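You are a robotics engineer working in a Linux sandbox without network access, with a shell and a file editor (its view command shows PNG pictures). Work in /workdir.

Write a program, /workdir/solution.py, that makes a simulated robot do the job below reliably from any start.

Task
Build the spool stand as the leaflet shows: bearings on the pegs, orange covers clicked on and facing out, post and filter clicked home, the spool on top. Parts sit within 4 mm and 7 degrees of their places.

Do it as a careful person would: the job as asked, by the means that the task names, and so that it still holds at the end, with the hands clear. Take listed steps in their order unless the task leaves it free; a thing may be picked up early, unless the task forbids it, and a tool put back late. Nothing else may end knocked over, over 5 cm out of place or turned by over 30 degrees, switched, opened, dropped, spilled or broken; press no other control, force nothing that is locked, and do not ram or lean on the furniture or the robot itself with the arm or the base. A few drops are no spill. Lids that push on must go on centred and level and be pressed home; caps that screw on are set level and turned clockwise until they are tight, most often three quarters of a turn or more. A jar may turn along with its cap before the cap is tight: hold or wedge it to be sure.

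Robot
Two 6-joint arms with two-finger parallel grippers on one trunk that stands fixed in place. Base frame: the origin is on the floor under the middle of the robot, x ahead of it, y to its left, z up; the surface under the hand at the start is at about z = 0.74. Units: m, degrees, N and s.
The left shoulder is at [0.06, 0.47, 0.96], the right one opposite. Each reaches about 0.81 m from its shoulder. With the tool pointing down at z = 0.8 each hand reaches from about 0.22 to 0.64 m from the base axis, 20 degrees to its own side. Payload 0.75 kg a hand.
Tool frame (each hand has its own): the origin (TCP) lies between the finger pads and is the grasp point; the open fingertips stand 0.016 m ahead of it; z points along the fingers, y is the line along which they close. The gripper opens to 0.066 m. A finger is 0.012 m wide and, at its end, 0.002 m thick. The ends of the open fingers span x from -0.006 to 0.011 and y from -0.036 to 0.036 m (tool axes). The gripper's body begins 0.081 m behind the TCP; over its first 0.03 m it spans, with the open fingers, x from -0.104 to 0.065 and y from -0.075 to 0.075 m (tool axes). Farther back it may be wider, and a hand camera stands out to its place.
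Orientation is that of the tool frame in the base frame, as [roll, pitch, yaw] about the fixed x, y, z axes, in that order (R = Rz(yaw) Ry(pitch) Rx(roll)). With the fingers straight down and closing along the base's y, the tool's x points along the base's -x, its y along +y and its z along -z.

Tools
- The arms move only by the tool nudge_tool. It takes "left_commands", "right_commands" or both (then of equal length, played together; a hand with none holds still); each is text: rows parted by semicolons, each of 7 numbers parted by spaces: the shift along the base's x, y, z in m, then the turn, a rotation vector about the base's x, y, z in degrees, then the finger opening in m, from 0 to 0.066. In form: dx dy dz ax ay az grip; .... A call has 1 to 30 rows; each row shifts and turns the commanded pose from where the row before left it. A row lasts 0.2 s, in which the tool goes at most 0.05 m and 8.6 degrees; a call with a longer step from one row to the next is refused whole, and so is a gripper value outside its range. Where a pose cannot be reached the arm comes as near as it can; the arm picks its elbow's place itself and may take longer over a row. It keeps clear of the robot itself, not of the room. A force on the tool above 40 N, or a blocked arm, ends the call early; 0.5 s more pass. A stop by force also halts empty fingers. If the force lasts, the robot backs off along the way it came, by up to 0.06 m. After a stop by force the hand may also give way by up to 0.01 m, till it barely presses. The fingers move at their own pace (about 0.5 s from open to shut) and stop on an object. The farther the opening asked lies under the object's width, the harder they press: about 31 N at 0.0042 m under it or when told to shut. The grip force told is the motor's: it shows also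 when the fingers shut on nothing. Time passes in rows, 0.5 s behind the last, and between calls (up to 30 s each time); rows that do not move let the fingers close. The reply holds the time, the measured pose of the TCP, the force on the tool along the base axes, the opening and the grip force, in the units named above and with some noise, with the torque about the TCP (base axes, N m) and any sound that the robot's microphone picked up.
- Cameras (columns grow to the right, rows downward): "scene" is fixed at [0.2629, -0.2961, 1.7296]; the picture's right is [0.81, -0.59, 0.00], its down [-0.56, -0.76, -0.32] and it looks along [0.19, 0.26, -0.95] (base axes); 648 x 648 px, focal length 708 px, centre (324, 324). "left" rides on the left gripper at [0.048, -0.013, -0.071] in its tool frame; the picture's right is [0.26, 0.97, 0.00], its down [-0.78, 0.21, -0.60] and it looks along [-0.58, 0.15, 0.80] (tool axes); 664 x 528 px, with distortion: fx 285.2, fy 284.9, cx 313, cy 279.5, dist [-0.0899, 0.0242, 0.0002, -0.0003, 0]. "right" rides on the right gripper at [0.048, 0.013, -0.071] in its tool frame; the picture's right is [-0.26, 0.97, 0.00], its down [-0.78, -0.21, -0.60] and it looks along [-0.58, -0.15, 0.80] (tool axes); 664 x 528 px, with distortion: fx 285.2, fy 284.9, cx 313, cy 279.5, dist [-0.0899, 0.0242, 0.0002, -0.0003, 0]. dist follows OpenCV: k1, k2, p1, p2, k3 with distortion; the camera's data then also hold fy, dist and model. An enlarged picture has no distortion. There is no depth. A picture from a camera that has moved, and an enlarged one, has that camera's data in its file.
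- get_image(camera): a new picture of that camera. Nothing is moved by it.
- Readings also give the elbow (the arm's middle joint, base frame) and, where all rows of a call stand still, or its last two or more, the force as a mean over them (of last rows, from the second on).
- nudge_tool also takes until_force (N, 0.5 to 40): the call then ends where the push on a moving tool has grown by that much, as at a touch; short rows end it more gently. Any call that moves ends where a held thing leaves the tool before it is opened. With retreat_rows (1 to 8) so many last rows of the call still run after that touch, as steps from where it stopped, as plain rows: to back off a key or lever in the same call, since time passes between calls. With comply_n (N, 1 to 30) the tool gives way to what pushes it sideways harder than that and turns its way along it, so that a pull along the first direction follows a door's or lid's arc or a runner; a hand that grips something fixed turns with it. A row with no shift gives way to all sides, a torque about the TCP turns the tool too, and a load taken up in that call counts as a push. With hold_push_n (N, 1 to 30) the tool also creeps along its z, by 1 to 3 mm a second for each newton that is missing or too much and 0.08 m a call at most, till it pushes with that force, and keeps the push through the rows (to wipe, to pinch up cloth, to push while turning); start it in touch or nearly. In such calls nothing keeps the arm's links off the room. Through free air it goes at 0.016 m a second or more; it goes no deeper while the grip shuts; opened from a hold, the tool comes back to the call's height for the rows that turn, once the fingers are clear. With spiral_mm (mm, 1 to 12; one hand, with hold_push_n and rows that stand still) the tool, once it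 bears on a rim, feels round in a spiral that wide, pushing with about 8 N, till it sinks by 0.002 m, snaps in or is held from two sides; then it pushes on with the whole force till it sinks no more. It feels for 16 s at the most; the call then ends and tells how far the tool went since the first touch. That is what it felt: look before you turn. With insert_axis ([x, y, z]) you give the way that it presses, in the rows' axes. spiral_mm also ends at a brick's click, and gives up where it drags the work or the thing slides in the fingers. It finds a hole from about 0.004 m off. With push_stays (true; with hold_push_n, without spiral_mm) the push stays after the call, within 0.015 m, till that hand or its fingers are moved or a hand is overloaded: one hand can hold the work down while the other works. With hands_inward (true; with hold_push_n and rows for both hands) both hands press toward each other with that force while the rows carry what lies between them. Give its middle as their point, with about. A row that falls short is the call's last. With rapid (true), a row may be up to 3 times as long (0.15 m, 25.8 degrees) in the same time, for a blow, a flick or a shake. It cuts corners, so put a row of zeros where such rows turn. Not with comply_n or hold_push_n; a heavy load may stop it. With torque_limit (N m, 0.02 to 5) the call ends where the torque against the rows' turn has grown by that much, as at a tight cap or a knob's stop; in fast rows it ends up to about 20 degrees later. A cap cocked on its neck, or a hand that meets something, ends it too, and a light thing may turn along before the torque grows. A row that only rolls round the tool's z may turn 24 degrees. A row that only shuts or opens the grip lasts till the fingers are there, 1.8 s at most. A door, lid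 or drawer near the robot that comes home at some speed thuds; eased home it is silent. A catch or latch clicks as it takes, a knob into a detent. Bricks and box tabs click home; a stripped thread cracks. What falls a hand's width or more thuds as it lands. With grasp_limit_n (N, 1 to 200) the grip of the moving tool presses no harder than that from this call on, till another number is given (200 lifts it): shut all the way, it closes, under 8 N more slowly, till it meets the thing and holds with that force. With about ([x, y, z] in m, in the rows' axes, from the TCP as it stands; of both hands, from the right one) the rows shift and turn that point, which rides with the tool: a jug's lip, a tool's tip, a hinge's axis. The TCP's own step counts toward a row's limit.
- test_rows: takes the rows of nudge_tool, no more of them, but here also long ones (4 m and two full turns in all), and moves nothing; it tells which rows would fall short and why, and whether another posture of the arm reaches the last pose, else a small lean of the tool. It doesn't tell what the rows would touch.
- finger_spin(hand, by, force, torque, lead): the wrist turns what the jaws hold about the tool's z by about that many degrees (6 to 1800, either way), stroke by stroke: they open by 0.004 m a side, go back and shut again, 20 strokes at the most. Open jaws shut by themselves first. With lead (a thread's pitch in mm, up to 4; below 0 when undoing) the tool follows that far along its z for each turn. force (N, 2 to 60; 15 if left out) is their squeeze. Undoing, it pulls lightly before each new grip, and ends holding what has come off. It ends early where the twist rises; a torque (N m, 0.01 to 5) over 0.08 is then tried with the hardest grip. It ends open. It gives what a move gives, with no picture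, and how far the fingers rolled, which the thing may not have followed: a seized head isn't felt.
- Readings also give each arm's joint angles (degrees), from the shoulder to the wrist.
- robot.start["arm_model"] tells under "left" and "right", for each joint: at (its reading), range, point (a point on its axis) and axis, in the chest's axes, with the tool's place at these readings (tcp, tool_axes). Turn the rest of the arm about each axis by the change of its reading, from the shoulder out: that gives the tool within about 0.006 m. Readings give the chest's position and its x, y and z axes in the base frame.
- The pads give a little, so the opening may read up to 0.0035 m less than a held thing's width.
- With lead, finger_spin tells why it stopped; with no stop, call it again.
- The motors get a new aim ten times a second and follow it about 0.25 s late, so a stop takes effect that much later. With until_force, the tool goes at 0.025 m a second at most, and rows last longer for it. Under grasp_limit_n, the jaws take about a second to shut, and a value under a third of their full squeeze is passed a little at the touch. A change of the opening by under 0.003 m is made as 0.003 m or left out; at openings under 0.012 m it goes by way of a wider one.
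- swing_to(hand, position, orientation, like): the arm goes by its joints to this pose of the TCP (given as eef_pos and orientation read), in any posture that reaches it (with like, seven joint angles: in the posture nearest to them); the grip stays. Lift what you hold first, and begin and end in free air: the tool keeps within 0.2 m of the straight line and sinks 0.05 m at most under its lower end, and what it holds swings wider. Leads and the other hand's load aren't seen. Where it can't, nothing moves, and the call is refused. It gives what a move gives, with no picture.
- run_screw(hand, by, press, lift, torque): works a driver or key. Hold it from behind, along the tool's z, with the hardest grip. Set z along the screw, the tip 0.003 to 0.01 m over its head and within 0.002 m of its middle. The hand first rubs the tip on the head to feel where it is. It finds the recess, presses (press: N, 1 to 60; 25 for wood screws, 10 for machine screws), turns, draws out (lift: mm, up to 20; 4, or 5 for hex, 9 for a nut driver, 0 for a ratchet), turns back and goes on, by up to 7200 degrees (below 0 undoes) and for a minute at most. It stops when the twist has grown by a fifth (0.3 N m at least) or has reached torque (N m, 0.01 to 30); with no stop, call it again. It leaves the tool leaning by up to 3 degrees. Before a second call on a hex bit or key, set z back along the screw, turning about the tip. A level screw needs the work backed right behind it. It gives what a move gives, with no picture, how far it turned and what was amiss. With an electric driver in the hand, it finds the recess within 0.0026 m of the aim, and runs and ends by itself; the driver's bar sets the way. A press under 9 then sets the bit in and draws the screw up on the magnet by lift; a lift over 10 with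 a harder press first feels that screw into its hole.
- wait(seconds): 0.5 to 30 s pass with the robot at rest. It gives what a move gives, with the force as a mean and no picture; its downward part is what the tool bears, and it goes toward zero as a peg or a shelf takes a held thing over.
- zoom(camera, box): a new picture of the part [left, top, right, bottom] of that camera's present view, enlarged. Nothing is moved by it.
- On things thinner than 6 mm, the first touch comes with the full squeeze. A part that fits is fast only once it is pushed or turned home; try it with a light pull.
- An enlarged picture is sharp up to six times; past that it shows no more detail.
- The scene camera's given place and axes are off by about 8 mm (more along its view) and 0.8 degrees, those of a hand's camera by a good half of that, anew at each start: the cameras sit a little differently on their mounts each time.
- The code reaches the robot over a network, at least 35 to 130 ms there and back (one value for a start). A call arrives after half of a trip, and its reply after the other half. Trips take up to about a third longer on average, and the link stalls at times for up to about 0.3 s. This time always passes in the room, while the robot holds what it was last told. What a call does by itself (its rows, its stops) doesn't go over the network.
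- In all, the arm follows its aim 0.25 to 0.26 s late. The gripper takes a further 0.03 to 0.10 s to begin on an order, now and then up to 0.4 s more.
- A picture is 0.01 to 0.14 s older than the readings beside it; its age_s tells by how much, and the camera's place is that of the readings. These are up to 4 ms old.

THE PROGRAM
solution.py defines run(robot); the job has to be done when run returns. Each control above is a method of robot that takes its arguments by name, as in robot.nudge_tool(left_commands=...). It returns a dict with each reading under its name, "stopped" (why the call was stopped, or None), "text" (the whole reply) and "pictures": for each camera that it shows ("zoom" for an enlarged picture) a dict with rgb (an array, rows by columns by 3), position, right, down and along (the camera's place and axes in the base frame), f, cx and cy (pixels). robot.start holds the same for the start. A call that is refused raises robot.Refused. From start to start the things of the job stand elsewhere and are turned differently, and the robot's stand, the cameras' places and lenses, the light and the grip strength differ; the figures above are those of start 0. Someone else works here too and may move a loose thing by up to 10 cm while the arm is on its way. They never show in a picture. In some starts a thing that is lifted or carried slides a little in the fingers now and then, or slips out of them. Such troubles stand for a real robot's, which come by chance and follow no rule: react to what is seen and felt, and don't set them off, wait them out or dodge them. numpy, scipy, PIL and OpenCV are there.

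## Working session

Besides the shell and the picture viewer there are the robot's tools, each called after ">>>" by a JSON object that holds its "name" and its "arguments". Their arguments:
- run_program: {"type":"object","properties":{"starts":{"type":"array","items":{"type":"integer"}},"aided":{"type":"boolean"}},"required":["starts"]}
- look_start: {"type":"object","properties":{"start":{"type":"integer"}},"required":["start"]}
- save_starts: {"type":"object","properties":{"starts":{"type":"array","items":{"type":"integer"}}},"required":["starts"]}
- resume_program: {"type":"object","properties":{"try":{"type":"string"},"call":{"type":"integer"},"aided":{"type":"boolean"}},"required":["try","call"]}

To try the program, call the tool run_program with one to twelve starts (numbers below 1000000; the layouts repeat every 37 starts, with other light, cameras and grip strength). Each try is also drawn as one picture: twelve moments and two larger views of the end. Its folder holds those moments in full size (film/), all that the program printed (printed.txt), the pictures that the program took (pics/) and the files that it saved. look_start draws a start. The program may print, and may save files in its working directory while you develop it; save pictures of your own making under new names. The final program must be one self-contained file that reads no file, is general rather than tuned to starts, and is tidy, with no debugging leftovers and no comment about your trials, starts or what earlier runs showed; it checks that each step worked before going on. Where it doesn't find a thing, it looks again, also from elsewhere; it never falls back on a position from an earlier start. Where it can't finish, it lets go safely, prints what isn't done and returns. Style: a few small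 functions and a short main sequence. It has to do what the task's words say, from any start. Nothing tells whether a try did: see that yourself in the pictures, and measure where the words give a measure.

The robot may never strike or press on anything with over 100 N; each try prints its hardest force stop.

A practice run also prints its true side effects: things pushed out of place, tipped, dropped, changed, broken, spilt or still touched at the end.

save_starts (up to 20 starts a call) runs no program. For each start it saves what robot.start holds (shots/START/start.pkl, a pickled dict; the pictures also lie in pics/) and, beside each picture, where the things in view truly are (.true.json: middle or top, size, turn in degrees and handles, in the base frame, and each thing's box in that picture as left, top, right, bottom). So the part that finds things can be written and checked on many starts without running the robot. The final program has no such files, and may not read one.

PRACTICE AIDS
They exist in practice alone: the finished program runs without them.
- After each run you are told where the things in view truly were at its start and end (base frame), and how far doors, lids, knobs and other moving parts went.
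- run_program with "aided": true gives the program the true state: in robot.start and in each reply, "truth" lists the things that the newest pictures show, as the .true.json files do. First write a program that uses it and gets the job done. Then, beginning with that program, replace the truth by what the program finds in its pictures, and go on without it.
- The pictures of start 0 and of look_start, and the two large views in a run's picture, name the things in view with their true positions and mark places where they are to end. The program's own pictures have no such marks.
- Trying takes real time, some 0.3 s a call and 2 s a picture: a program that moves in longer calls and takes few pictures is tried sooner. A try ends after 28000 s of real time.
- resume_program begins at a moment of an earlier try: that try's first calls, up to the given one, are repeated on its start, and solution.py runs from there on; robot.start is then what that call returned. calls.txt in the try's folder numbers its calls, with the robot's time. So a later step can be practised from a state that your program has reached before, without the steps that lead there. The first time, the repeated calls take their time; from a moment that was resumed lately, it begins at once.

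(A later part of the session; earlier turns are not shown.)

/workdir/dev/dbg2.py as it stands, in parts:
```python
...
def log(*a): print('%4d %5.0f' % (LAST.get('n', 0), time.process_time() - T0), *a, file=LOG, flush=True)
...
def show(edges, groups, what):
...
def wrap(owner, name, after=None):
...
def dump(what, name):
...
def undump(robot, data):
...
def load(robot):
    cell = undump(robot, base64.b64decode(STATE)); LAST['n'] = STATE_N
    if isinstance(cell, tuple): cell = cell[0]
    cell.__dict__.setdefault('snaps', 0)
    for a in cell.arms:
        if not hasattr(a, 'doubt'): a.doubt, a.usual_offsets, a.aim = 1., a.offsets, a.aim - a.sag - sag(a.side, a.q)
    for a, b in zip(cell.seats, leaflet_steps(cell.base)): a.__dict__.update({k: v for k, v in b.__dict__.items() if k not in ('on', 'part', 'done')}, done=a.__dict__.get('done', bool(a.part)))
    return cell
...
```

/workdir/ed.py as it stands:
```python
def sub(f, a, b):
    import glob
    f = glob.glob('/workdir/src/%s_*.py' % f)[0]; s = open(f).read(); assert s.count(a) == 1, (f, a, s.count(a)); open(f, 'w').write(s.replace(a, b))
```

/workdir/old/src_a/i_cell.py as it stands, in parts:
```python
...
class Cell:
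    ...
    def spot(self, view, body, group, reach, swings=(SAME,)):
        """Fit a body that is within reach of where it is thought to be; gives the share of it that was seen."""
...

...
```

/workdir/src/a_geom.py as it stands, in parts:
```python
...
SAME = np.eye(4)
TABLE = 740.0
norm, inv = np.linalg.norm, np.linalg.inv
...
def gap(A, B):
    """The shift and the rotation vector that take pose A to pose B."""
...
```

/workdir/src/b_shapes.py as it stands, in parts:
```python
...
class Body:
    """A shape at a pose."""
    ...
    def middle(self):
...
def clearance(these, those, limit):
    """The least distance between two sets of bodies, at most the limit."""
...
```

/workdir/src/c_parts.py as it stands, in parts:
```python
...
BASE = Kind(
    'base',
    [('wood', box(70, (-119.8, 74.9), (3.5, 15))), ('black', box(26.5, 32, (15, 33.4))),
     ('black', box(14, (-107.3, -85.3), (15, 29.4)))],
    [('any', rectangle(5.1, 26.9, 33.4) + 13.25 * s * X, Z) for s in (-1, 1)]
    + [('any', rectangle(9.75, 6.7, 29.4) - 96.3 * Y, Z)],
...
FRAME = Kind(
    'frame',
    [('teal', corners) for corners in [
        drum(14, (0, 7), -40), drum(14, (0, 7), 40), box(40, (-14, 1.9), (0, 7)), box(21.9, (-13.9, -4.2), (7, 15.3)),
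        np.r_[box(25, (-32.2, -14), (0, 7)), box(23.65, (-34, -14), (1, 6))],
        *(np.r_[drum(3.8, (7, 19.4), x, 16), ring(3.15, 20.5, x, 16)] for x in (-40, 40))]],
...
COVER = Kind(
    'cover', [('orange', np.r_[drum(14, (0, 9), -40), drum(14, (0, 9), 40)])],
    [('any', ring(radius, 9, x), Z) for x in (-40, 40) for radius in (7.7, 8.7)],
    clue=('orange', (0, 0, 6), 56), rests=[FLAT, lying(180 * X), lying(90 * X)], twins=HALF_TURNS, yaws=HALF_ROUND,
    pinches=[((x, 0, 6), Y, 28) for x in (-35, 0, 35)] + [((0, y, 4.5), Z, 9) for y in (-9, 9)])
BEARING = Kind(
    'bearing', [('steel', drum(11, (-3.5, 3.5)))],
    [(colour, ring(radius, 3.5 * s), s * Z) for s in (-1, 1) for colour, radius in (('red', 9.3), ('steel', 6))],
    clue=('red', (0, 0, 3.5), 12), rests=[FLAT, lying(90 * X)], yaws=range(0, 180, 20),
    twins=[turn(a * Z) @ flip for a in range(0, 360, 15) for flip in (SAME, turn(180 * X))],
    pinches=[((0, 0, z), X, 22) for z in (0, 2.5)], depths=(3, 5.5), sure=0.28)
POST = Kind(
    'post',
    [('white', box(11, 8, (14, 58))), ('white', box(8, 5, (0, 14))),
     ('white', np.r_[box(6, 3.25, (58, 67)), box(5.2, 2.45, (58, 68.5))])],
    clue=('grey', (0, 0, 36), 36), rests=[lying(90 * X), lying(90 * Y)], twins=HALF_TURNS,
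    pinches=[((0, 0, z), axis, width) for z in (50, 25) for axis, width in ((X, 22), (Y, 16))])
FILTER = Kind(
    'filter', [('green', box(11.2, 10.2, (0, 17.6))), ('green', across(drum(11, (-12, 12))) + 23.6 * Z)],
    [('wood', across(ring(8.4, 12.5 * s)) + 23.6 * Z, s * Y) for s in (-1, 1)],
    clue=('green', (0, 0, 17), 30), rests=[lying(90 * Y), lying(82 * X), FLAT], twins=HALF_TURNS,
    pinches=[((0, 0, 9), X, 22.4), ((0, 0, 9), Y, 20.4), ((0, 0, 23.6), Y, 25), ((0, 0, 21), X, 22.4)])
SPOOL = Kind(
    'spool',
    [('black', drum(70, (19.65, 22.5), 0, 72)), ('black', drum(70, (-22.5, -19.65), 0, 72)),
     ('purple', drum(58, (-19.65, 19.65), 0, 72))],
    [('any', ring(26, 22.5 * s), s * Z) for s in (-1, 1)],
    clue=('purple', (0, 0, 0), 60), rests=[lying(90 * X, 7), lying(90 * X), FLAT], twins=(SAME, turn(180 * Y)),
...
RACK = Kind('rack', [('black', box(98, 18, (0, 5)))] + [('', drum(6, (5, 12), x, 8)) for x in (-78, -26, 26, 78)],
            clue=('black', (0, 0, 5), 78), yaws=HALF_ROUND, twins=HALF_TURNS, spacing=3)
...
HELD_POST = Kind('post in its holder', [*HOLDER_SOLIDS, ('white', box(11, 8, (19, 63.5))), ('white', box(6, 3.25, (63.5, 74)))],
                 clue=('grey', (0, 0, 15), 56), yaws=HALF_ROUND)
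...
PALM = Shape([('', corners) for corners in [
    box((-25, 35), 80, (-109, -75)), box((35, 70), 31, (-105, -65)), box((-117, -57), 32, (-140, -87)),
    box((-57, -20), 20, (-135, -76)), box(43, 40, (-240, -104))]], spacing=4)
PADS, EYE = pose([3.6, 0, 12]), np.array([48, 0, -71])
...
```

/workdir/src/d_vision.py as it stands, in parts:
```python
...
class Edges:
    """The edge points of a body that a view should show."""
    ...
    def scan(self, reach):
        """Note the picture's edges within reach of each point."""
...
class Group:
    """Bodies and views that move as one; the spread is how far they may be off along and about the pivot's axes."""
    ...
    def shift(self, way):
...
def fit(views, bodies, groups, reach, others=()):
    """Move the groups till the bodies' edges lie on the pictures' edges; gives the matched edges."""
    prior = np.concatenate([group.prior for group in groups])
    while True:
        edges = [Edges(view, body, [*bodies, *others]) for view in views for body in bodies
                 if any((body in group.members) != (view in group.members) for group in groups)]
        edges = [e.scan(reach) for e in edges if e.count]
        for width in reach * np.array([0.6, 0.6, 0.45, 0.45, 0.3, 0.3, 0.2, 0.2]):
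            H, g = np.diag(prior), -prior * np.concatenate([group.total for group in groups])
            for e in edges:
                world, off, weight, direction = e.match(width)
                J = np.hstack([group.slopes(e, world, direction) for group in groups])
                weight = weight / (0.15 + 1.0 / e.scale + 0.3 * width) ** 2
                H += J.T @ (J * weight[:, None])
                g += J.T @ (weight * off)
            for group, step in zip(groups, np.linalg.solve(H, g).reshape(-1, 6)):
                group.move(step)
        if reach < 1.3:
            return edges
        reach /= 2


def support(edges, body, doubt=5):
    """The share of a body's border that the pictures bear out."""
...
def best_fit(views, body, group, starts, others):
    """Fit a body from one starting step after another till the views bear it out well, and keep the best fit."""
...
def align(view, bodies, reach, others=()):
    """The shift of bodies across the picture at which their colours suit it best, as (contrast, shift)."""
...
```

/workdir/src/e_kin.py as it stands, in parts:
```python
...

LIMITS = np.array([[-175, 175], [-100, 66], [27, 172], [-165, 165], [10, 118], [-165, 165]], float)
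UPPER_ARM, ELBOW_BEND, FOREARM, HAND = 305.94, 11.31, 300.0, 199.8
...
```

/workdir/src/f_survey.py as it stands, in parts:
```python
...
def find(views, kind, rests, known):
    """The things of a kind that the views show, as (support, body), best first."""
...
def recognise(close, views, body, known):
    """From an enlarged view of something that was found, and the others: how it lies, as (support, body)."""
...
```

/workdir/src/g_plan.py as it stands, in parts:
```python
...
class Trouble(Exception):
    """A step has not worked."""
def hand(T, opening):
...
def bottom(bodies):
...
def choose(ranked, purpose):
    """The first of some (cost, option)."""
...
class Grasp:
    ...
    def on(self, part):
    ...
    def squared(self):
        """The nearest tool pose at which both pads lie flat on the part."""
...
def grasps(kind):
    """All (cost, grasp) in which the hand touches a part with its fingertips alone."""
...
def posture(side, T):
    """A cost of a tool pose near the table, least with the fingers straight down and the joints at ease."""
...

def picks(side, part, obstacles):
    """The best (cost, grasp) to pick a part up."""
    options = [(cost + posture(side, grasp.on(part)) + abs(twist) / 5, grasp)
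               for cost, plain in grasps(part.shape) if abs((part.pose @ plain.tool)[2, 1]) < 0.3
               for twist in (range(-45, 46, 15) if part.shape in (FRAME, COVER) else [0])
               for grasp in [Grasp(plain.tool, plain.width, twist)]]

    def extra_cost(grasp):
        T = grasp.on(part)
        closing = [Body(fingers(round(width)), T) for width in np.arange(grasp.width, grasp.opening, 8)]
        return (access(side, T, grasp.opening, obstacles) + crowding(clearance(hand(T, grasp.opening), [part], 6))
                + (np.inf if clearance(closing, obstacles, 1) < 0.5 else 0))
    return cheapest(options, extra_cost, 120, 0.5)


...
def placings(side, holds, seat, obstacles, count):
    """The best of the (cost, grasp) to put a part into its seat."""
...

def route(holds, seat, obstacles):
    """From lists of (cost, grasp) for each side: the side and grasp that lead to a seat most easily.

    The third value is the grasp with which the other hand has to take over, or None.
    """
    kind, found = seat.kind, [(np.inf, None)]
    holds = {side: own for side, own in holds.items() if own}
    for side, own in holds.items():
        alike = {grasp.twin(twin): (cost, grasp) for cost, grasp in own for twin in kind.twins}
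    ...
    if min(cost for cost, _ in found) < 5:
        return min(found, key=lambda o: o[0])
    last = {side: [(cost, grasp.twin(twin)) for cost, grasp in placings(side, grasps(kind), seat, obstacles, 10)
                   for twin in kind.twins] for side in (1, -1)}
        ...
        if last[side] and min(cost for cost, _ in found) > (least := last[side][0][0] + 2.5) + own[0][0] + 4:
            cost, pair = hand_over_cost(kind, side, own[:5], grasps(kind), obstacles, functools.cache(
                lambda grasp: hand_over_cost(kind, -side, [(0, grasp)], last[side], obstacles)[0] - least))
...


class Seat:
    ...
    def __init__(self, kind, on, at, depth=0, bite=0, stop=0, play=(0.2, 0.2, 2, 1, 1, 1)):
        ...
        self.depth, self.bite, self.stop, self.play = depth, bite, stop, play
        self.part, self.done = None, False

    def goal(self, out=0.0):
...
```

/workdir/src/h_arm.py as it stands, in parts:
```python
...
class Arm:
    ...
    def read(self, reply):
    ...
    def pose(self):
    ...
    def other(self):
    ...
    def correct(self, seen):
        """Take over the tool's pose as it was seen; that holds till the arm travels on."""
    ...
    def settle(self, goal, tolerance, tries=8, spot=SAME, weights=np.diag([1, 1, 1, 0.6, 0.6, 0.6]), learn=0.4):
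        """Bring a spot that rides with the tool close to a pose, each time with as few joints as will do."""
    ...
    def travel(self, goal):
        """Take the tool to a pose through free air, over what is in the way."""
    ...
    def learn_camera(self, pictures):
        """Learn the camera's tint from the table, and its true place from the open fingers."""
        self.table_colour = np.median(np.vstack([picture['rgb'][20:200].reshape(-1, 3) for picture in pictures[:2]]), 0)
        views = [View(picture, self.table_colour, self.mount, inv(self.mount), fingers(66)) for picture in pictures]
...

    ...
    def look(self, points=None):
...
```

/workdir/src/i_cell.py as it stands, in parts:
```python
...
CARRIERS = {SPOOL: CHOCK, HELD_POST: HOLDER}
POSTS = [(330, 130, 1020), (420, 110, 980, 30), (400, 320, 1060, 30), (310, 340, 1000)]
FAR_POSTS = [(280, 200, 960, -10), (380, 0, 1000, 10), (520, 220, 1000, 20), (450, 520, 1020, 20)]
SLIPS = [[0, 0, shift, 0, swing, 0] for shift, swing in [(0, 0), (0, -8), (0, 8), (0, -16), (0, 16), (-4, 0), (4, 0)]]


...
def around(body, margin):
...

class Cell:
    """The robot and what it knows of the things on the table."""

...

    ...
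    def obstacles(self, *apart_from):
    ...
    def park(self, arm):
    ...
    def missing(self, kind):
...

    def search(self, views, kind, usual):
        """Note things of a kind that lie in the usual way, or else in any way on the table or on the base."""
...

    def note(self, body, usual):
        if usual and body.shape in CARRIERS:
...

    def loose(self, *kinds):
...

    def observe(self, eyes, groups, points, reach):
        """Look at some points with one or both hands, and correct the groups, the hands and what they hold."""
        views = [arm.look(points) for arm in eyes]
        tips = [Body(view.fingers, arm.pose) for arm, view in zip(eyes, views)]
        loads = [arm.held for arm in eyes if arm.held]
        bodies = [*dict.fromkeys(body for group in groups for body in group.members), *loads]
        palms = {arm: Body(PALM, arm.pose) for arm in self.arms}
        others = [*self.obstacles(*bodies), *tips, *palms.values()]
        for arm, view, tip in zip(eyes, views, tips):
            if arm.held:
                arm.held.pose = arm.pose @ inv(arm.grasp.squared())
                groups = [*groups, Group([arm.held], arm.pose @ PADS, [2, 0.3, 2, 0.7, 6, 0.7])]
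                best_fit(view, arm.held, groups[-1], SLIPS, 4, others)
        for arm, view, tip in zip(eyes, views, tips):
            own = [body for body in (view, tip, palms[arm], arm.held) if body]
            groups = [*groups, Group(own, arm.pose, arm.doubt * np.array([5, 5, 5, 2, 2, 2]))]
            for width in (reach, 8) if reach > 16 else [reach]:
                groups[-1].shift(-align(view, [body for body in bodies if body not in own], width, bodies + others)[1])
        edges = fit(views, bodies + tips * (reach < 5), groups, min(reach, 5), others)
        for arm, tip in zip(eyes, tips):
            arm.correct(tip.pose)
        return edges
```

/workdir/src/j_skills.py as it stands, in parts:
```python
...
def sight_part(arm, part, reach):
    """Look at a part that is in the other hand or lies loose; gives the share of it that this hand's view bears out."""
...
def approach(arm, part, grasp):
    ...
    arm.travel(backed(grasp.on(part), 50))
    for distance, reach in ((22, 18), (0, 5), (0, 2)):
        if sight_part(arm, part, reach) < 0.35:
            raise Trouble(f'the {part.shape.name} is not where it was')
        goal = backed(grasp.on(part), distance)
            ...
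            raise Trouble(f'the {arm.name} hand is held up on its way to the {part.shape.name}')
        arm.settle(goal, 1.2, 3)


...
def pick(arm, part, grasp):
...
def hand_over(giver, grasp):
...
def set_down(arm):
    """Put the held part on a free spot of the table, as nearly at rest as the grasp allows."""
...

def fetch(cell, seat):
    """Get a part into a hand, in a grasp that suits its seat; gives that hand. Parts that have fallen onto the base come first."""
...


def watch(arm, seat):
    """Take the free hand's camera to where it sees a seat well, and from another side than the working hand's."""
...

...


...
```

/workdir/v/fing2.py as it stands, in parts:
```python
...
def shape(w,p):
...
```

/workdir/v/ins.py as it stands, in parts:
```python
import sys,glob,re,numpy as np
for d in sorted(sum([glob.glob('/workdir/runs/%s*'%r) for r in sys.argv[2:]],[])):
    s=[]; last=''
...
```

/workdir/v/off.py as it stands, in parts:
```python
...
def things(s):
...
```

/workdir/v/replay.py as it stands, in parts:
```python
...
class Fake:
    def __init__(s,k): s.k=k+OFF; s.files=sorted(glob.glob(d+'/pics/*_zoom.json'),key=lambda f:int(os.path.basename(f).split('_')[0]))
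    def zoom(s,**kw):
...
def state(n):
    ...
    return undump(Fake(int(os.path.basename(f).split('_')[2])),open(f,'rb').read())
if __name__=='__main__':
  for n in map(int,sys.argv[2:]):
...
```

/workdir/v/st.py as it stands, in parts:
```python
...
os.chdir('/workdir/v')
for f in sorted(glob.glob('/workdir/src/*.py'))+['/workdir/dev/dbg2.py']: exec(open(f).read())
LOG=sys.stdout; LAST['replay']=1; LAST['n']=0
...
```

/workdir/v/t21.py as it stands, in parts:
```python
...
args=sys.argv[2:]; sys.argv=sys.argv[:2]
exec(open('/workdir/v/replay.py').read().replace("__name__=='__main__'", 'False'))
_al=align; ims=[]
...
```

```bash
cd /workdir && python3 - <<'EOF'
from ed import sub
sub('i', """POSTS = [(330, 130, 1020), (420, 110, 980, 30), (400, 320, 1060, 30), (310, 340, 1000)]
FAR_POSTS = [(280, 200, 960, -10), (380, 0, 1000, 10), (520, 220, 1000, 20), (450, 520, 1020, 20)]
SLIPS = [[0, 0, shift, 0, swing, 0] for shift, swing in [(0, 0), (0, -8), (0, 8), (0, -16), (0, 16), (-4, 0), (4, 0)]]
""", """POSTS = [(330, 130, 1020), (280, 170, 980, -10), (420, 110, 980, 30), (400, 320, 1060, 30), (310, 380, 1000)]
FAR_POSTS = [(380, 0, 1000, 10), (520, 220, 1000, 20), (450, 520, 1020, 20), (270, 520, 1000, -5)]
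# How a part may have slid or turned between the pads, as steps along and about the tool's axes, the likelier ones first.
SLIPS = [sign * size * np.eye(6)[axis] for axis, size in [
    (4, 8), (4, 16), (2, 4), (0, 5), (5, 9), (3, 9), (4, 27), (4, 40), (4, 55), (4, 70)] for sign in (1, -1)]
""")
sub('i', """        self.table_colour = np.median""", """        self.table_colour = np.median""") if False else None
s = open('src/i_cell.py').read()
a = s.index('    def search('); b = s.index('    def note(')
s = s[:a] + '''    def look_closer(self, views, body):
        """An enlarged view of a thing from the post that showed it best."""
        best = max((Edges(view, body, self.obstacles()) for view in views), key=lambda e: e.scale * (e.count / (e.whole + 1)) ** 2).view
        self.park(best.arm.other)
        best.arm.travel(best.pose @ inv(best.mount))
        return best.arm.look(around(body, 20))

    def search(self, views, kind, usual):
        """Note the missing things of a kind that lie in the usual way, or else in any way; small ones get a closer look."""
        sought = HELD_POST if usual and kind is POST else kind

        def known():
            return [body for body in self.obstacles() if body.shape is not CARRIERS.get(sought)]
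        for share, body in find(views, sought, sought.rests[:1 if usual else None], known())[:self.missing(kind) + 2]:
            if self.missing(kind) and sought.radius < 70:
                share, body = recognise(self.look_closer(views, body), views, body, known())
                share -= 0.2
            if self.missing(kind) and share > sought.sure:
                self.note(body, usual)

''' + s[b:]
a = s.index('    def observe(')
s = s[:a] + '''    def observe(self, eyes, groups, points, reach):
        """Look at some points with one or both hands, and correct the groups, the hands and what they hold."""
        views = [arm.look(points) for arm in eyes]
        tips = [Body(view.fingers, arm.pose) for arm, view in zip(eyes, views)]
        loads = [arm.held for arm in eyes if arm.held]
        bodies = [*dict.fromkeys(body for group in groups for body in group.members), *loads]
        palms = {arm: Body(PALM, arm.pose) for arm in self.arms}
        others = [*self.obstacles(*bodies), *tips, *palms.values()]
        for arm, view in zip(eyes, views):
            if arm.held:
                groups = [*groups, fit_load(arm, [view, *(other for other in views if other is not view and reach < 5)], others)]
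        for arm, view, tip in zip(eyes, views, tips):
            own = [body for body in (view, tip, palms[arm], arm.held) if body]
            groups = [*groups, Group(own, arm.pose, arm.doubt * np.array([5, 5, 5, 2, 2, 2]))]
            for width in (reach, 8) if reach > 16 else [reach]:
                groups[-1].shift(-align(view, [body for body in bodies if body not in own], width, bodies + others)[1])
        edges = fit(views, bodies + tips * (reach < 5), groups, min(reach, 5), others)
        for arm, tip in zip(eyes, tips):
            arm.correct(tip.pose)
        return edges
'''
s = s.replace('''class Cell:
''', '''def fit_load(arm, views, others):
    """Find how the held part sits in the fingers, even if it has slipped; gives the group in which it may move on."""
    part, pads = arm.held, arm.pose @ PADS
    last = gap(SAME, inv(PADS) @ inv(arm.grasp.tool) @ arm.grasp.squared() @ PADS)
    part.pose = arm.pose @ inv(arm.grasp.squared())
    group = Group([part], pads, [2, 0.3, 2, 0.7, 6, 0.7])
    best_fit(views, part, group, [last, *SLIPS], others)
    return group


class Cell:
''')
open('src/i_cell.py', 'w').write(s)
EOF
python3 - <<'EOF'
import glob
for f in sorted(glob.glob('/workdir/src/*.py')): exec(open(f).read())
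for k in (BASE,SPOOL,RACK,FRAME,COVER,FILTER,BEARING,POST,HELD_POST): print(k.name,round(k.radius))
EOF
```

```text
base 121
spool 74
rack 100
frame 56
cover 54
filter 23
bearing 12
post 36
post in its holder 51
```

```bash
cd /workdir && python3 - <<'EOF'
from ed import sub
sub('e', "[-100, 66]", "[-100, 68]")
sub('g', '''def picks(side, part, obstacles):
    """The best (cost, grasp) to pick a part up."""''', '''def picks(side, part, choices, obstacles):
    """The best of the (cost, grasp) to pick a part up."""''')
sub('g', "for cost, plain in grasps(part.shape) if", "for cost, plain in choices if")
sub('g', "range(-45, 46, 15) if part.shape in (FRAME, COVER)", "range(-30, 31, 15) if part.shape in (FRAME, COVER)")
sub('g', "def route(holds, seat, obstacles):", "def route(holds, choices, seat, obstacles):")
sub('g', "placings(side, grasps(kind), seat, obstacles, 10)", "placings(side, choices, seat, obstacles, 10)")
sub('g', "own[:5], grasps(kind), obstacles", "own[:5], choices, obstacles")
sub('g', '''        self.part, self.done = None, False
''', '''        self.part, self.done, self.tried, self.drags = None, False, [], 0

    def choices(self):
        """The (cost, grasp) for its part, dearer where they are like ones that have been tried in vain."""
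        costs, choices = zip(*grasps(self.kind))
        tools = np.array([grasp.tool for grasp in choices])
        for grasp in self.tried:
            apart = np.min([norm((tools - twin @ grasp.tool) * [60, 60, 60, 1], axis=(1, 2)) for twin in self.kind.twins], 0)
            costs += np.exp(-apart / 40)
        return list(zip(costs, choices))
''')
s = open('src/j_skills.py').read()
a = s.index('def fetch('); b = s.index('def watch(')
s = s[:a] + '''def pick_one(cell, seat, choices):
    """Pick up the easiest part for a seat, but first one that has fallen onto the base."""
    holds = {part: {side: picks(side, part, choices, cell.obstacles(part)) for side in (1, -1)} for part in cell.loose(seat.kind)}
    if not holds:
        raise Trouble(f'a {seat.kind.name} is not in sight')
    ease = {part: min(own[0][0] if own else 99 for own in holds[part].values()) for part in holds}
    part = min(holds, key=lambda part: ease[part] + 2 * clearance([part], [cell.base.part], 9))
    if ease[part] > 9 + 10 * seat.drags:
        seat.drags += 1
        drag(cell, part)
    plain = sorted(((own[0][0], (side, own[0][1])) for side, own in holds[part].items() if own), key=lambda o: o[0])
    side, grasp, *_ = route(holds[part], choices, seat, cell.obstacles(part))[1] or choose(plain, f'pick up a {seat.kind.name}')
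    seat.tried.append(grasp)
    pick(cell.arm(side), part, grasp)


def fetch(cell, seat):
    """Get a part into a hand, in a grasp that suits its seat; gives that hand."""
    choices = seat.choices()
    if not any(arm.held for arm in cell.arms):
        pick_one(cell, seat, choices)
    for _ in range(5):
        arm = next(arm for arm in cell.arms if arm.held)
        way = route({arm.side: [(0, arm.grasp)]}, choices, seat, cell.obstacles(arm.held))[1]
        if way is None:
            break
        if way[2] is None:
            return arm
        seat.tried.append(way[2])
        hand_over(arm, way[2])
    set_down(next(arm for arm in cell.arms if arm.held))
    raise Trouble(f'the {seat.kind.name} has to be taken in another way')


''' + s[b:]
open('src/j_skills.py', 'w').write(s)
sub('j', '''    for distance, reach in ((22, 18), (0, 5), (0, 2)):
        if sight_part(arm, part, reach) < 0.35:
            raise Trouble''', '''    for distance, reach, tries in ((22, 18, 2), (0, 5, 3), (0, 2, 6)):
        if sight_part(arm, part, reach) < 0.35:
            if part is not arm.other.held:
                arm.cell.things.remove(part)
            raise Trouble''')
sub('j', "arm.settle(goal, 1.2, 3)", "arm.settle(goal, 1.2, tries)")
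EOF
sed -i 's/lambda r, h, seat, \*a: log(.route./lambda r, h, c, seat, *a: log("route"/' dev/dbg2.py; grep -n '"route"' dev/dbg2.py | cut -c1-120
python3 - <<'EOF'
s=open('/workdir/dev/dbg2.py').read()
s=s.replace("if k not in ('on', 'part', 'done')}","if k not in ('on', 'part', 'done') and not (k in ('tried', 'drags') and k in a.__dict__)}")
s+='''
wrap(None, 'recognise', lambda r, close, views, body, known: (log('  recognise', body.shape.name, body.middle.round(), '-> %.2f' % r[0], r[1].middle.round(), 'up', r[1].pose[2, :3], 'x', r[1].pose[:2, 0]), Edges(close, r[1], known).count and show([Edges(close, r[1], known).scan(1)], [], 'close')))
_drag = drag
def drag(cell, part): log('DRAG', part.middle); _drag(cell, part)
'''
open('/workdir/dev/dbg2.py','w').write(s)
EOF
grep -n "def drag" -A14 src/j_skills.py
```

```text
63:wrap(None, 'route', lambda r, h, c, seat, *a: log("route", seat.kind.name, '%.1f' % r[0], *([r[1][0], gdesc(r[1][1]),
94:def drag(cell, part):
95-    """Drag a part that can't be gripped where it lies to a freer place that is easier to reach."""
96-    side, T, way = choose(drags(part, cell.obstacles(part)), f'pick up a {part.shape.name}')
97-    arm, touch = cell.arm(side), Grasp(inv(part.pose) @ T, 0)
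98-    touch.opening = 0
99-    cell.park(arm.other)
100-    approach(arm, part, touch)
101-    start = arm.pose
102-    for step in (-12 * Z, way - 12 * Z, way + 40 * Z):
103-        arm.slide(pose(step) @ start, 0)
104-    raise Trouble(f'the {part.shape.name} had to be dragged within reach first')
105-
106-
107-def pick_one(cell, seat, choices):
108-    """Pick up the easiest part for a seat, but first one that has fallen onto the base."""
```

```bash
cd /workdir && python3 - <<'EOF'
from ed import sub
sub('j', "    if ease[part] > 9 + 10 * seat.drags:", "    if ease[part] > (9 + 10 * seat.drags if bottom([part]) < TABLE + 3 else 50):")
sub('g', "        cost = posture(side, T)\n", "        cost = posture(side, T) if spot[2] < TABLE + 45 else np.inf\n")
EOF
cat > v/reg.py <<'EOF'
# reg.py SRC OUT stride RUNS...: replay sampled observes
import sys,os,glob,json,re
src,out,stride=sys.argv[1:4]; runs=sys.argv[4:]
os.chdir('/workdir/v')
for f in sorted(glob.glob('/workdir/%s/*.py'%src)): exec(open(f).read())
h=open('/workdir/dev/dbg2.py').read(); h=h[:h.index("wrap(None, 'recognise'")]; exec(h)
LOG=open(os.devnull,'w'); LAST['replay']=1; LAST['n']=0
def show(*a): pass
class Fake:
    def __init__(s,d,k): s.k=k; s.files=sorted(glob.glob(d+'/pics/*_zoom.json'),key=lambda f:int(os.path.basename(f).split('_')[0]))
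    def zoom(s,**kw):
        f=s.files[s.k]; s.k+=1; p=json.load(open(f)); p['rgb']=cv2.imread(f[:-4]+'png')[...,::-1]; return {'pictures':{'zoom':p}}
res={}
for r in runs:
    r,*ns=r.split(':'); d=glob.glob('/workdir/runs/%s'%r)[0]; fs=sorted(glob.glob(d+'/obs_*'))
    fs=[f for f in fs if os.path.basename(f).split('_')[1].lstrip('0') in ns[0].split(',')] if ns else fs[::int(stride)]
    for f in fs:
        cell,a=undump(Fake(d,int(os.path.basename(f).split('_')[2])),open(f,'rb').read()); t=time.process_time()
        edges=cell.observe(*a); held=[arm for arm in a[0] if arm.held]
        res[r,os.path.basename(f).split('_')[1]]=dict(t=time.process_time()-t,reach=a[3],sup=[(getattr(e.body.shape,'name','fin')[:3],e.view.arm.name[0],round(support([e],e.body),2)) for e in edges if not held or e.body is held[0].held],
            tool=held[0].grasp.tool if held else SAME, rel=inv(cell.base.part.pose)@a[0][0].pose)
pickle.dump(res,open(out,'wb'))
EOF
cat > v/regcmp.py <<'EOF'
import sys,pickle,glob
exec(open('/workdir/src/a_geom.py').read()); np.set_printoptions(suppress=True,precision=1,linewidth=220)
A,B=[pickle.load(open('/workdir/v/'+f,'rb')) for f in sys.argv[1:3]]
print(len(A),'time',sum(a['t'] for a in A.values()),sum(a['t'] for a in B.values()))
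for k in A:
    a,b=A[k],B[k]; d=gap(a['tool'],b['tool']); e=gap(a['rel'],b['rel'])
    if norm(d)>2 or norm(e)>2.5 or len(sys.argv)>3: print(k[0][-7:],k[1],a['reach'],'tool %.1f %.1f'%(norm(d[:3]),norm(d[3:])),'rel %.1f'%norm(e),' '.join('%s%s%.2f'%s for s in a['sup'][:4]),'|',' '.join('%s%s%.2f'%s for s in b['sup'][:4]))
EOF
export OMP_NUM_THREADS=1 OPENBLAS_NUM_THREADS=1
L="040_start14:225,226,228,229,230,231,239 040_start5:25,26,27,150 040_start16:74 040_start6:7,8,9,10,177 040_start15:179,180,181"
python3 v/reg.py old/src_f ra.pkl 1 $L & python3 v/reg.py src rb.pkl 1 $L; wait; python3 v/regcmp.py ra.pkl rb.pkl all
```

```text
20 time 11.607152284000005 17.67875374
start14 225 2 tool 0.0 0.0 rel 0.0 filr0.90 | filr0.90
start14 226 20 tool 0.1 0.1 rel 0.0 filr0.93 | filr0.94
start14 228 4 tool 0.0 0.0 rel 0.2 filr0.82 fill0.85 | filr0.80 fill0.83
start14 229 3 tool 1.9 8.6 rel 0.1 filr0.85 fill0.41 | filr0.62 fill0.84
start14 230 3 tool 0.0 0.2 rel 0.2 filr0.84 fill0.49 | filr0.87 fill0.50
start14 231 3 tool 0.0 0.1 rel 0.2 filr0.84 fill0.43 | filr0.82 fill0.50
start14 239 3 tool 1.3 6.0 rel 0.2 filr0.80 fill0.38 | filr0.85 fill0.55
_start5 025 2 tool 5.8 19.8 rel 0.0 fral0.41 | fral0.89
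_start5 026 18 tool 0.0 0.0 rel 0.0 frar0.17 fral0.45 | frar0.17 fral0.45
_start5 027 2 tool 0.7 0.4 rel 0.0 fral0.47 | fral0.45
_start5 150 18 tool 0.2 0.3 rel 10.2 beal0.26 bear0.86 | beal0.92 bear0.85
start16 074 18 tool 0.3 1.7 rel 10.9 beal0.30 bear0.91 | beal0.94 bear0.86
_start6 007 18 tool 0.0 0.0 rel 0.0 frar0.96 fral0.69 | frar0.96 fral0.70
_start6 008 5 tool 0.0 0.0 rel 0.0 frar0.49 fral0.69 | frar0.49 fral0.69
_start6 009 2 tool 10.3 41.7 rel 1.1 frar0.03 fral0.29 | frar0.09 fral0.71
_start6 010 2 tool 14.8 47.6 rel 0.0 fral0.28 | fral0.95
_start6 177 18 tool 0.0 0.0 rel 0.4 posr0.33 holr0.43 | posr0.42 holr0.40
start15 179 18 tool 0.0 0.0 rel 0.1 posr0.80 holr0.67 | posr0.83 holr0.67
start15 180 5 tool 0.0 0.0 rel 0.0 posr0.73 holr0.56 | posr0.80 holr0.56
start15 181 2 tool 0.0 0.0 rel 0.1 posr0.28 holr0.58 | posr0.67 holr0.59
```

```bash
cd /workdir && cat > v/t22.py <<'EOF'
import sys
args=sys.argv[2:]; sys.argv=sys.argv[:2]
exec(open('/workdir/v/replay.py').read().replace("__name__=='__main__'", 'False'))
_m=merit
def merit(edges):
    r=_m(edges); f=sys._getframe(1)
    if f.f_code.co_name=='best_fit': log('  hyp',f.f_locals['start'],'->',f.f_locals['group'].total,'%.1f'%r,[(e.count,round(support([e],e.body),2)) for e in edges])
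    return r
for n in args:
    cell,a=state(int(n)); cell.observe(*a)
EOF
export OMP_NUM_THREADS=1 OPENBLAS_NUM_THREADS=1; python3 v/t22.py 040_start14 229 231 | cut -c1-170; python3 v/t22.py 040_start6 7 8 | cut -c1-170; python3 sh.py v 400 229 7 8
```

```text
   0     0   hyp [ 0.   0.   0.   0.2 -0.  -0.2] -> [-0.1  0.   0.2  0.1 -0.3 -0.3] 40.7 [(110, np.float64(0.6)), (119, np.float64(0.83))]
   0     0   hyp [0. 0. 0. 0. 8. 0.] -> [-0.  -0.1  0.4  0.8  8.4  0. ] 38.1 [(91, np.float64(0.85)), (131, np.float64(0.48))]
   0     0   hyp [-0. -0. -0. -0. -8. -0.] -> [-0.1  0.   0.1  0.2 -0.4 -0.3] 41.5 [(110, np.float64(0.59)), (119, np.float64(0.83))]
   0     0   hyp [ 0.  0.  0.  0. 16.  0.] -> [-0.  -0.1  0.4  0.5  8.6  0.1] 36.5 [(109, np.float64(0.81)), (129, np.float64(0.54))]
   0     2   fit f229  bas 0.97 fra 0.79 bea 0.43 cov 0.94 pos 0.89 fil 0.75 fra 0.85 bea 0.71 cov 0.67 fin 0.70 fra[ 0.1 0.1 1.2 2.6 0.1 -0. ] fra[-0.1 -0.2 1.4 0.3 -0.7
   0     2   hyp [ 0.  -0.1 -0.   0.7  0.   0. ] -> [ 0.1 -0.1 -0.1  0.6 -0.  -0. ] 37.5 [(91, np.float64(0.84)), (130, np.float64(0.49))]
   0     2   hyp [0. 0. 0. 0. 8. 0.] -> [ 0.1 -0.1 -0.1  0.6  0.  -0. ] 39.4 [(91, np.float64(0.85)), (130, np.float64(0.51))]
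   0     2   hyp [-0. -0. -0. -0. -8. -0.] -> [-0.   0.  -0.3  0.3 -8.3 -0.1] 42.8 [(110, np.float64(0.59)), (117, np.float64(0.84))]
   0     4   fit f231  bas 0.96 fra 0.84 bea 0.41 cov 0.95 pos 0.81 fil 0.66 fra 0.85 bea 0.71 cov 0.69 fin 0.71 fra[0.1 0.2 1.3 2.5 0.1 0.1] fra[-0.1 -0.2 1.3 0.2 -0.7 -
   0     0   hyp [-0.   0.  -0.  -0.1 -0.   0.2] -> [-2.   0.  -0.9 -0.6  8.9 -0.3] 26.6 [(225, np.float64(0.7))]
   0     0   hyp [0. 0. 0. 0. 8. 0.] -> [-2.1  0.2 -0.5 -0.6  8.7 -0.1] 28.6 [(228, np.float64(0.73))]
   0     0   hyp [-0. -0. -0. -0. -8. -0.] -> [-0.3  0.   0.2 -0.2  4.5 -0.1] 25.8 [(210, np.float64(0.7))]
   0     0   hyp [ 0.  0.  0.  0. 16.  0.] -> [-2.   0.  -0.6 -0.5  9.  -0.2] 28.0 [(223, np.float64(0.73))]
   0     0   hyp [ -0.  -0.  -0.  -0. -16.  -0.] -> [-2.2  0.1  2.3 -0.1 -2.2 -1.5] 3.7 [(245, np.float64(0.51))]
   0     1   fit f007  fra 0.88 fra[-2.  0. -0.5 -0.5 8.6 -0.3] R[-0.2 1.8 -0.3 2.  0.4 -0.4] L[ 0.3 0.2 -1.8 0.4 -2.3 -0.4]
   0     1   hyp [ 0.   0.  -0.  -0.6  0.  -0.3] -> [-0.5 -0.2  1.1 -0.4 -0.7 -0.2] 17.5 [(231, np.float64(0.64))]
   0     1   hyp [0. 0. 0. 0. 8. 0.] -> [-0.1  0.2  0.3 -0.4  0.2 -0. ] 22.9 [(227, np.float64(0.68))]
   0     1   hyp [-0. -0. -0. -0. -8. -0.] -> [-0.  -0.  -0.3 -0.5  0.4 -0.2] 21.8 [(226, np.float64(0.71))]
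   0     1   hyp [ 0.  0.  0.  0. 16.  0.] -> [-3.6 -0.3  1.5  0.1 11.2 -0.2] -15.7 [(234, np.float64(0.52))]
   0     1   hyp [ -0.  -0.  -0.  -0. -16.  -0.] -> [ 1.4 -0.   1.4 -0.1 -4.3 -0.1] 27.7 [(217, np.float64(0.7))]
   0     1   hyp [0. 0. 4. 0. 0. 0.] -> [-0.   0.1  0.  -0.5  0.1 -0.1] 21.2 [(227, np.float64(0.67))]
   0     1   fit f008  fra 0.56 fra[-0.2 0. -0. -0.6 1.1 -0.2] R[-1.1 -1.3 -1.5 -0.4 -0.2 0.1] L[ 1.7 1.2 1.1 -0.2 0.6 0. ]
```

View /workdir/v/a.png

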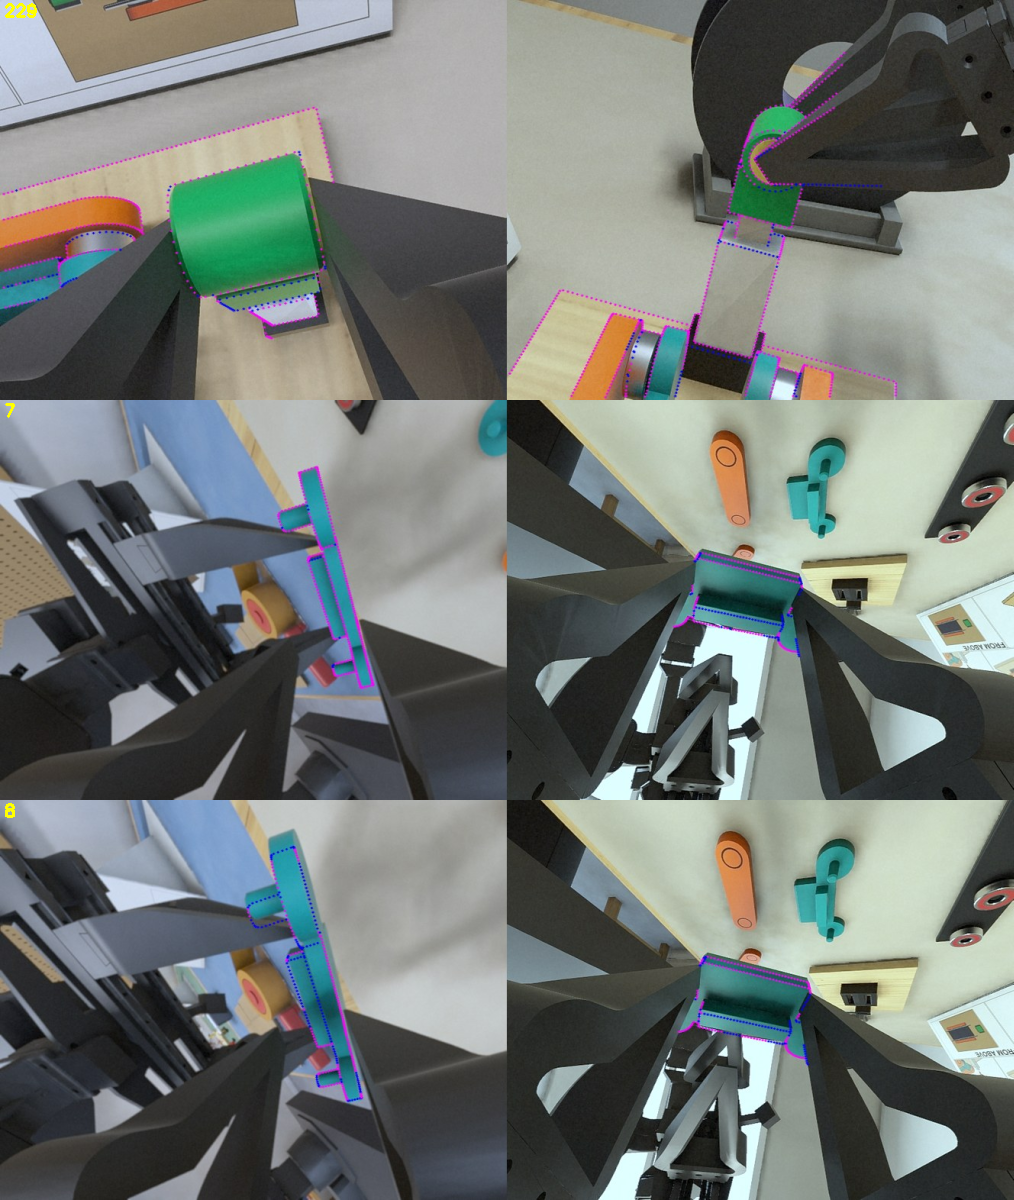

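```bash
cd /workdir && export OMP_NUM_THREADS=1 OPENBLAS_NUM_THREADS=1
L="040_start16 040_start7 040_start15 040_start3 040_start17 040_start14"
time (python3 v/reg.py old/src_f ra.pkl 4 $L & python3 v/reg.py src rb.pkl 4 $L; wait); python3 v/regcmp.py ra.pkl rb.pkl
```

```text
340 time 257.1448088690002 256.8392875799998
_start7 215 20 tool 0.2 0.2 rel 8.9 spor0.85 | spor0.84
start14 239 3 tool 1.3 6.0 rel 0.2 filr0.80 fill0.38 | filr0.85 fill0.55
start14 267 3 tool 1.8 8.2 rel 0.1 filr0.86 fill0.44 | filr0.58 fill0.84
start14 291 2 tool 2.5 10.8 rel 0.0 filr0.87 | filr0.90
start14 295 3 tool 2.7 12.3 rel 0.6 filr0.80 fill0.48 | filr0.80 fill0.84
start14 319 3 tool 2.4 10.7 rel 0.3 filr0.84 fill0.48 | filr0.73 fill0.84
real	4m22.080s
user	8m33.384s
sys	0m4.229s
```

```bash
cd /workdir && export OMP_NUM_THREADS=1 OPENBLAS_NUM_THREADS=1; grep -h "f21[3-8]" runs/040_start7/log.txt | cut -c1-230; python3 v/replay.py 040_start7 215 | cut -c1-250; python3 sh.py v 400 215; cp v/a.png v/b.png; python3 sh.py 040_start7 400 215 216; python3 -c "
import cv2,numpy as np
a=cv2.imread('/workdir/v/a.png');b=cv2.imread('/workdir/v/b.png');cv2.imwrite('/workdir/v/a.png',np.hstack([b,a[:400]]))"
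```

```text
1001   455   fit f213  spo 0.94
1005   455   fit f214  spo 0.87 spo[ 0.4 -0. -1.1 -0.6 -0.2 -0.1]
1007   456   fit f215  bas 0.95 pos 0.00 fil 0.24 spo 0.85 bas[ 2.1 -5.4 0.  0.  0. -0.2] R[-2.1 0.8 3.7 0.2 1.2 -0. ]
1011   458   fit f216  bas 0.84 fra 0.51 fra 0.77 bea 0.15 bea 0.23 cov 0.97 bea 0.74 cov 0.87 pos 0.00 fra[ 0.5 -0.2 -0.1 1.9 -0.1 0.2] fra[-0.4 -0.1 2.1 1.7 0.1 0.6] L[-7.8 -6.4 0.5 0.6 -0.3 -0.4]
1013   459   fit f217  bas 0.84 cov 0.56 pos 0.00 fil 0.16 spo 0.67 fra 0.56 fra 0.78 bea 0.08 bea 0.19 cov 0.97 bea 0.70 fin 0.70 bas[-1.4 1.6 -0. -0. -0. -0.2] fra[ 0.5 -0.2 0.  2.  0.  0.1] fra[-0.3 -0.3 2.1 1.4 0.  0.4] spo[ 2
1018   461   fit f218  bas 0.84 cov 0.62 pos 0.00 fil 0.00 spo 0.76 fra 0.51 fra 0.48 bea 0.20 bea 0.23 cov 0.97 bea 0.63 fin 0.71 bas[ 0.6 1.6 0. -0.  0. -0.1] fra[ 0.4 -0.2 -0.  1.9 0.1 0.1] fra[-0.3 0.1 1.8 1.7 0.3 0.3] spo[-1.
   0     1   fit f215  bas 0.96 pos 0.80 fil 0.26 spo 0.84
   0     1 hold at [ 4.2 61.  -0.2] z [-0. -1.  0.] y [ 0. -0. -1.] w 45 tw 0
   0     1 MISS [ 1.4  0.5 55.   0.1  1.5  0.1]
```

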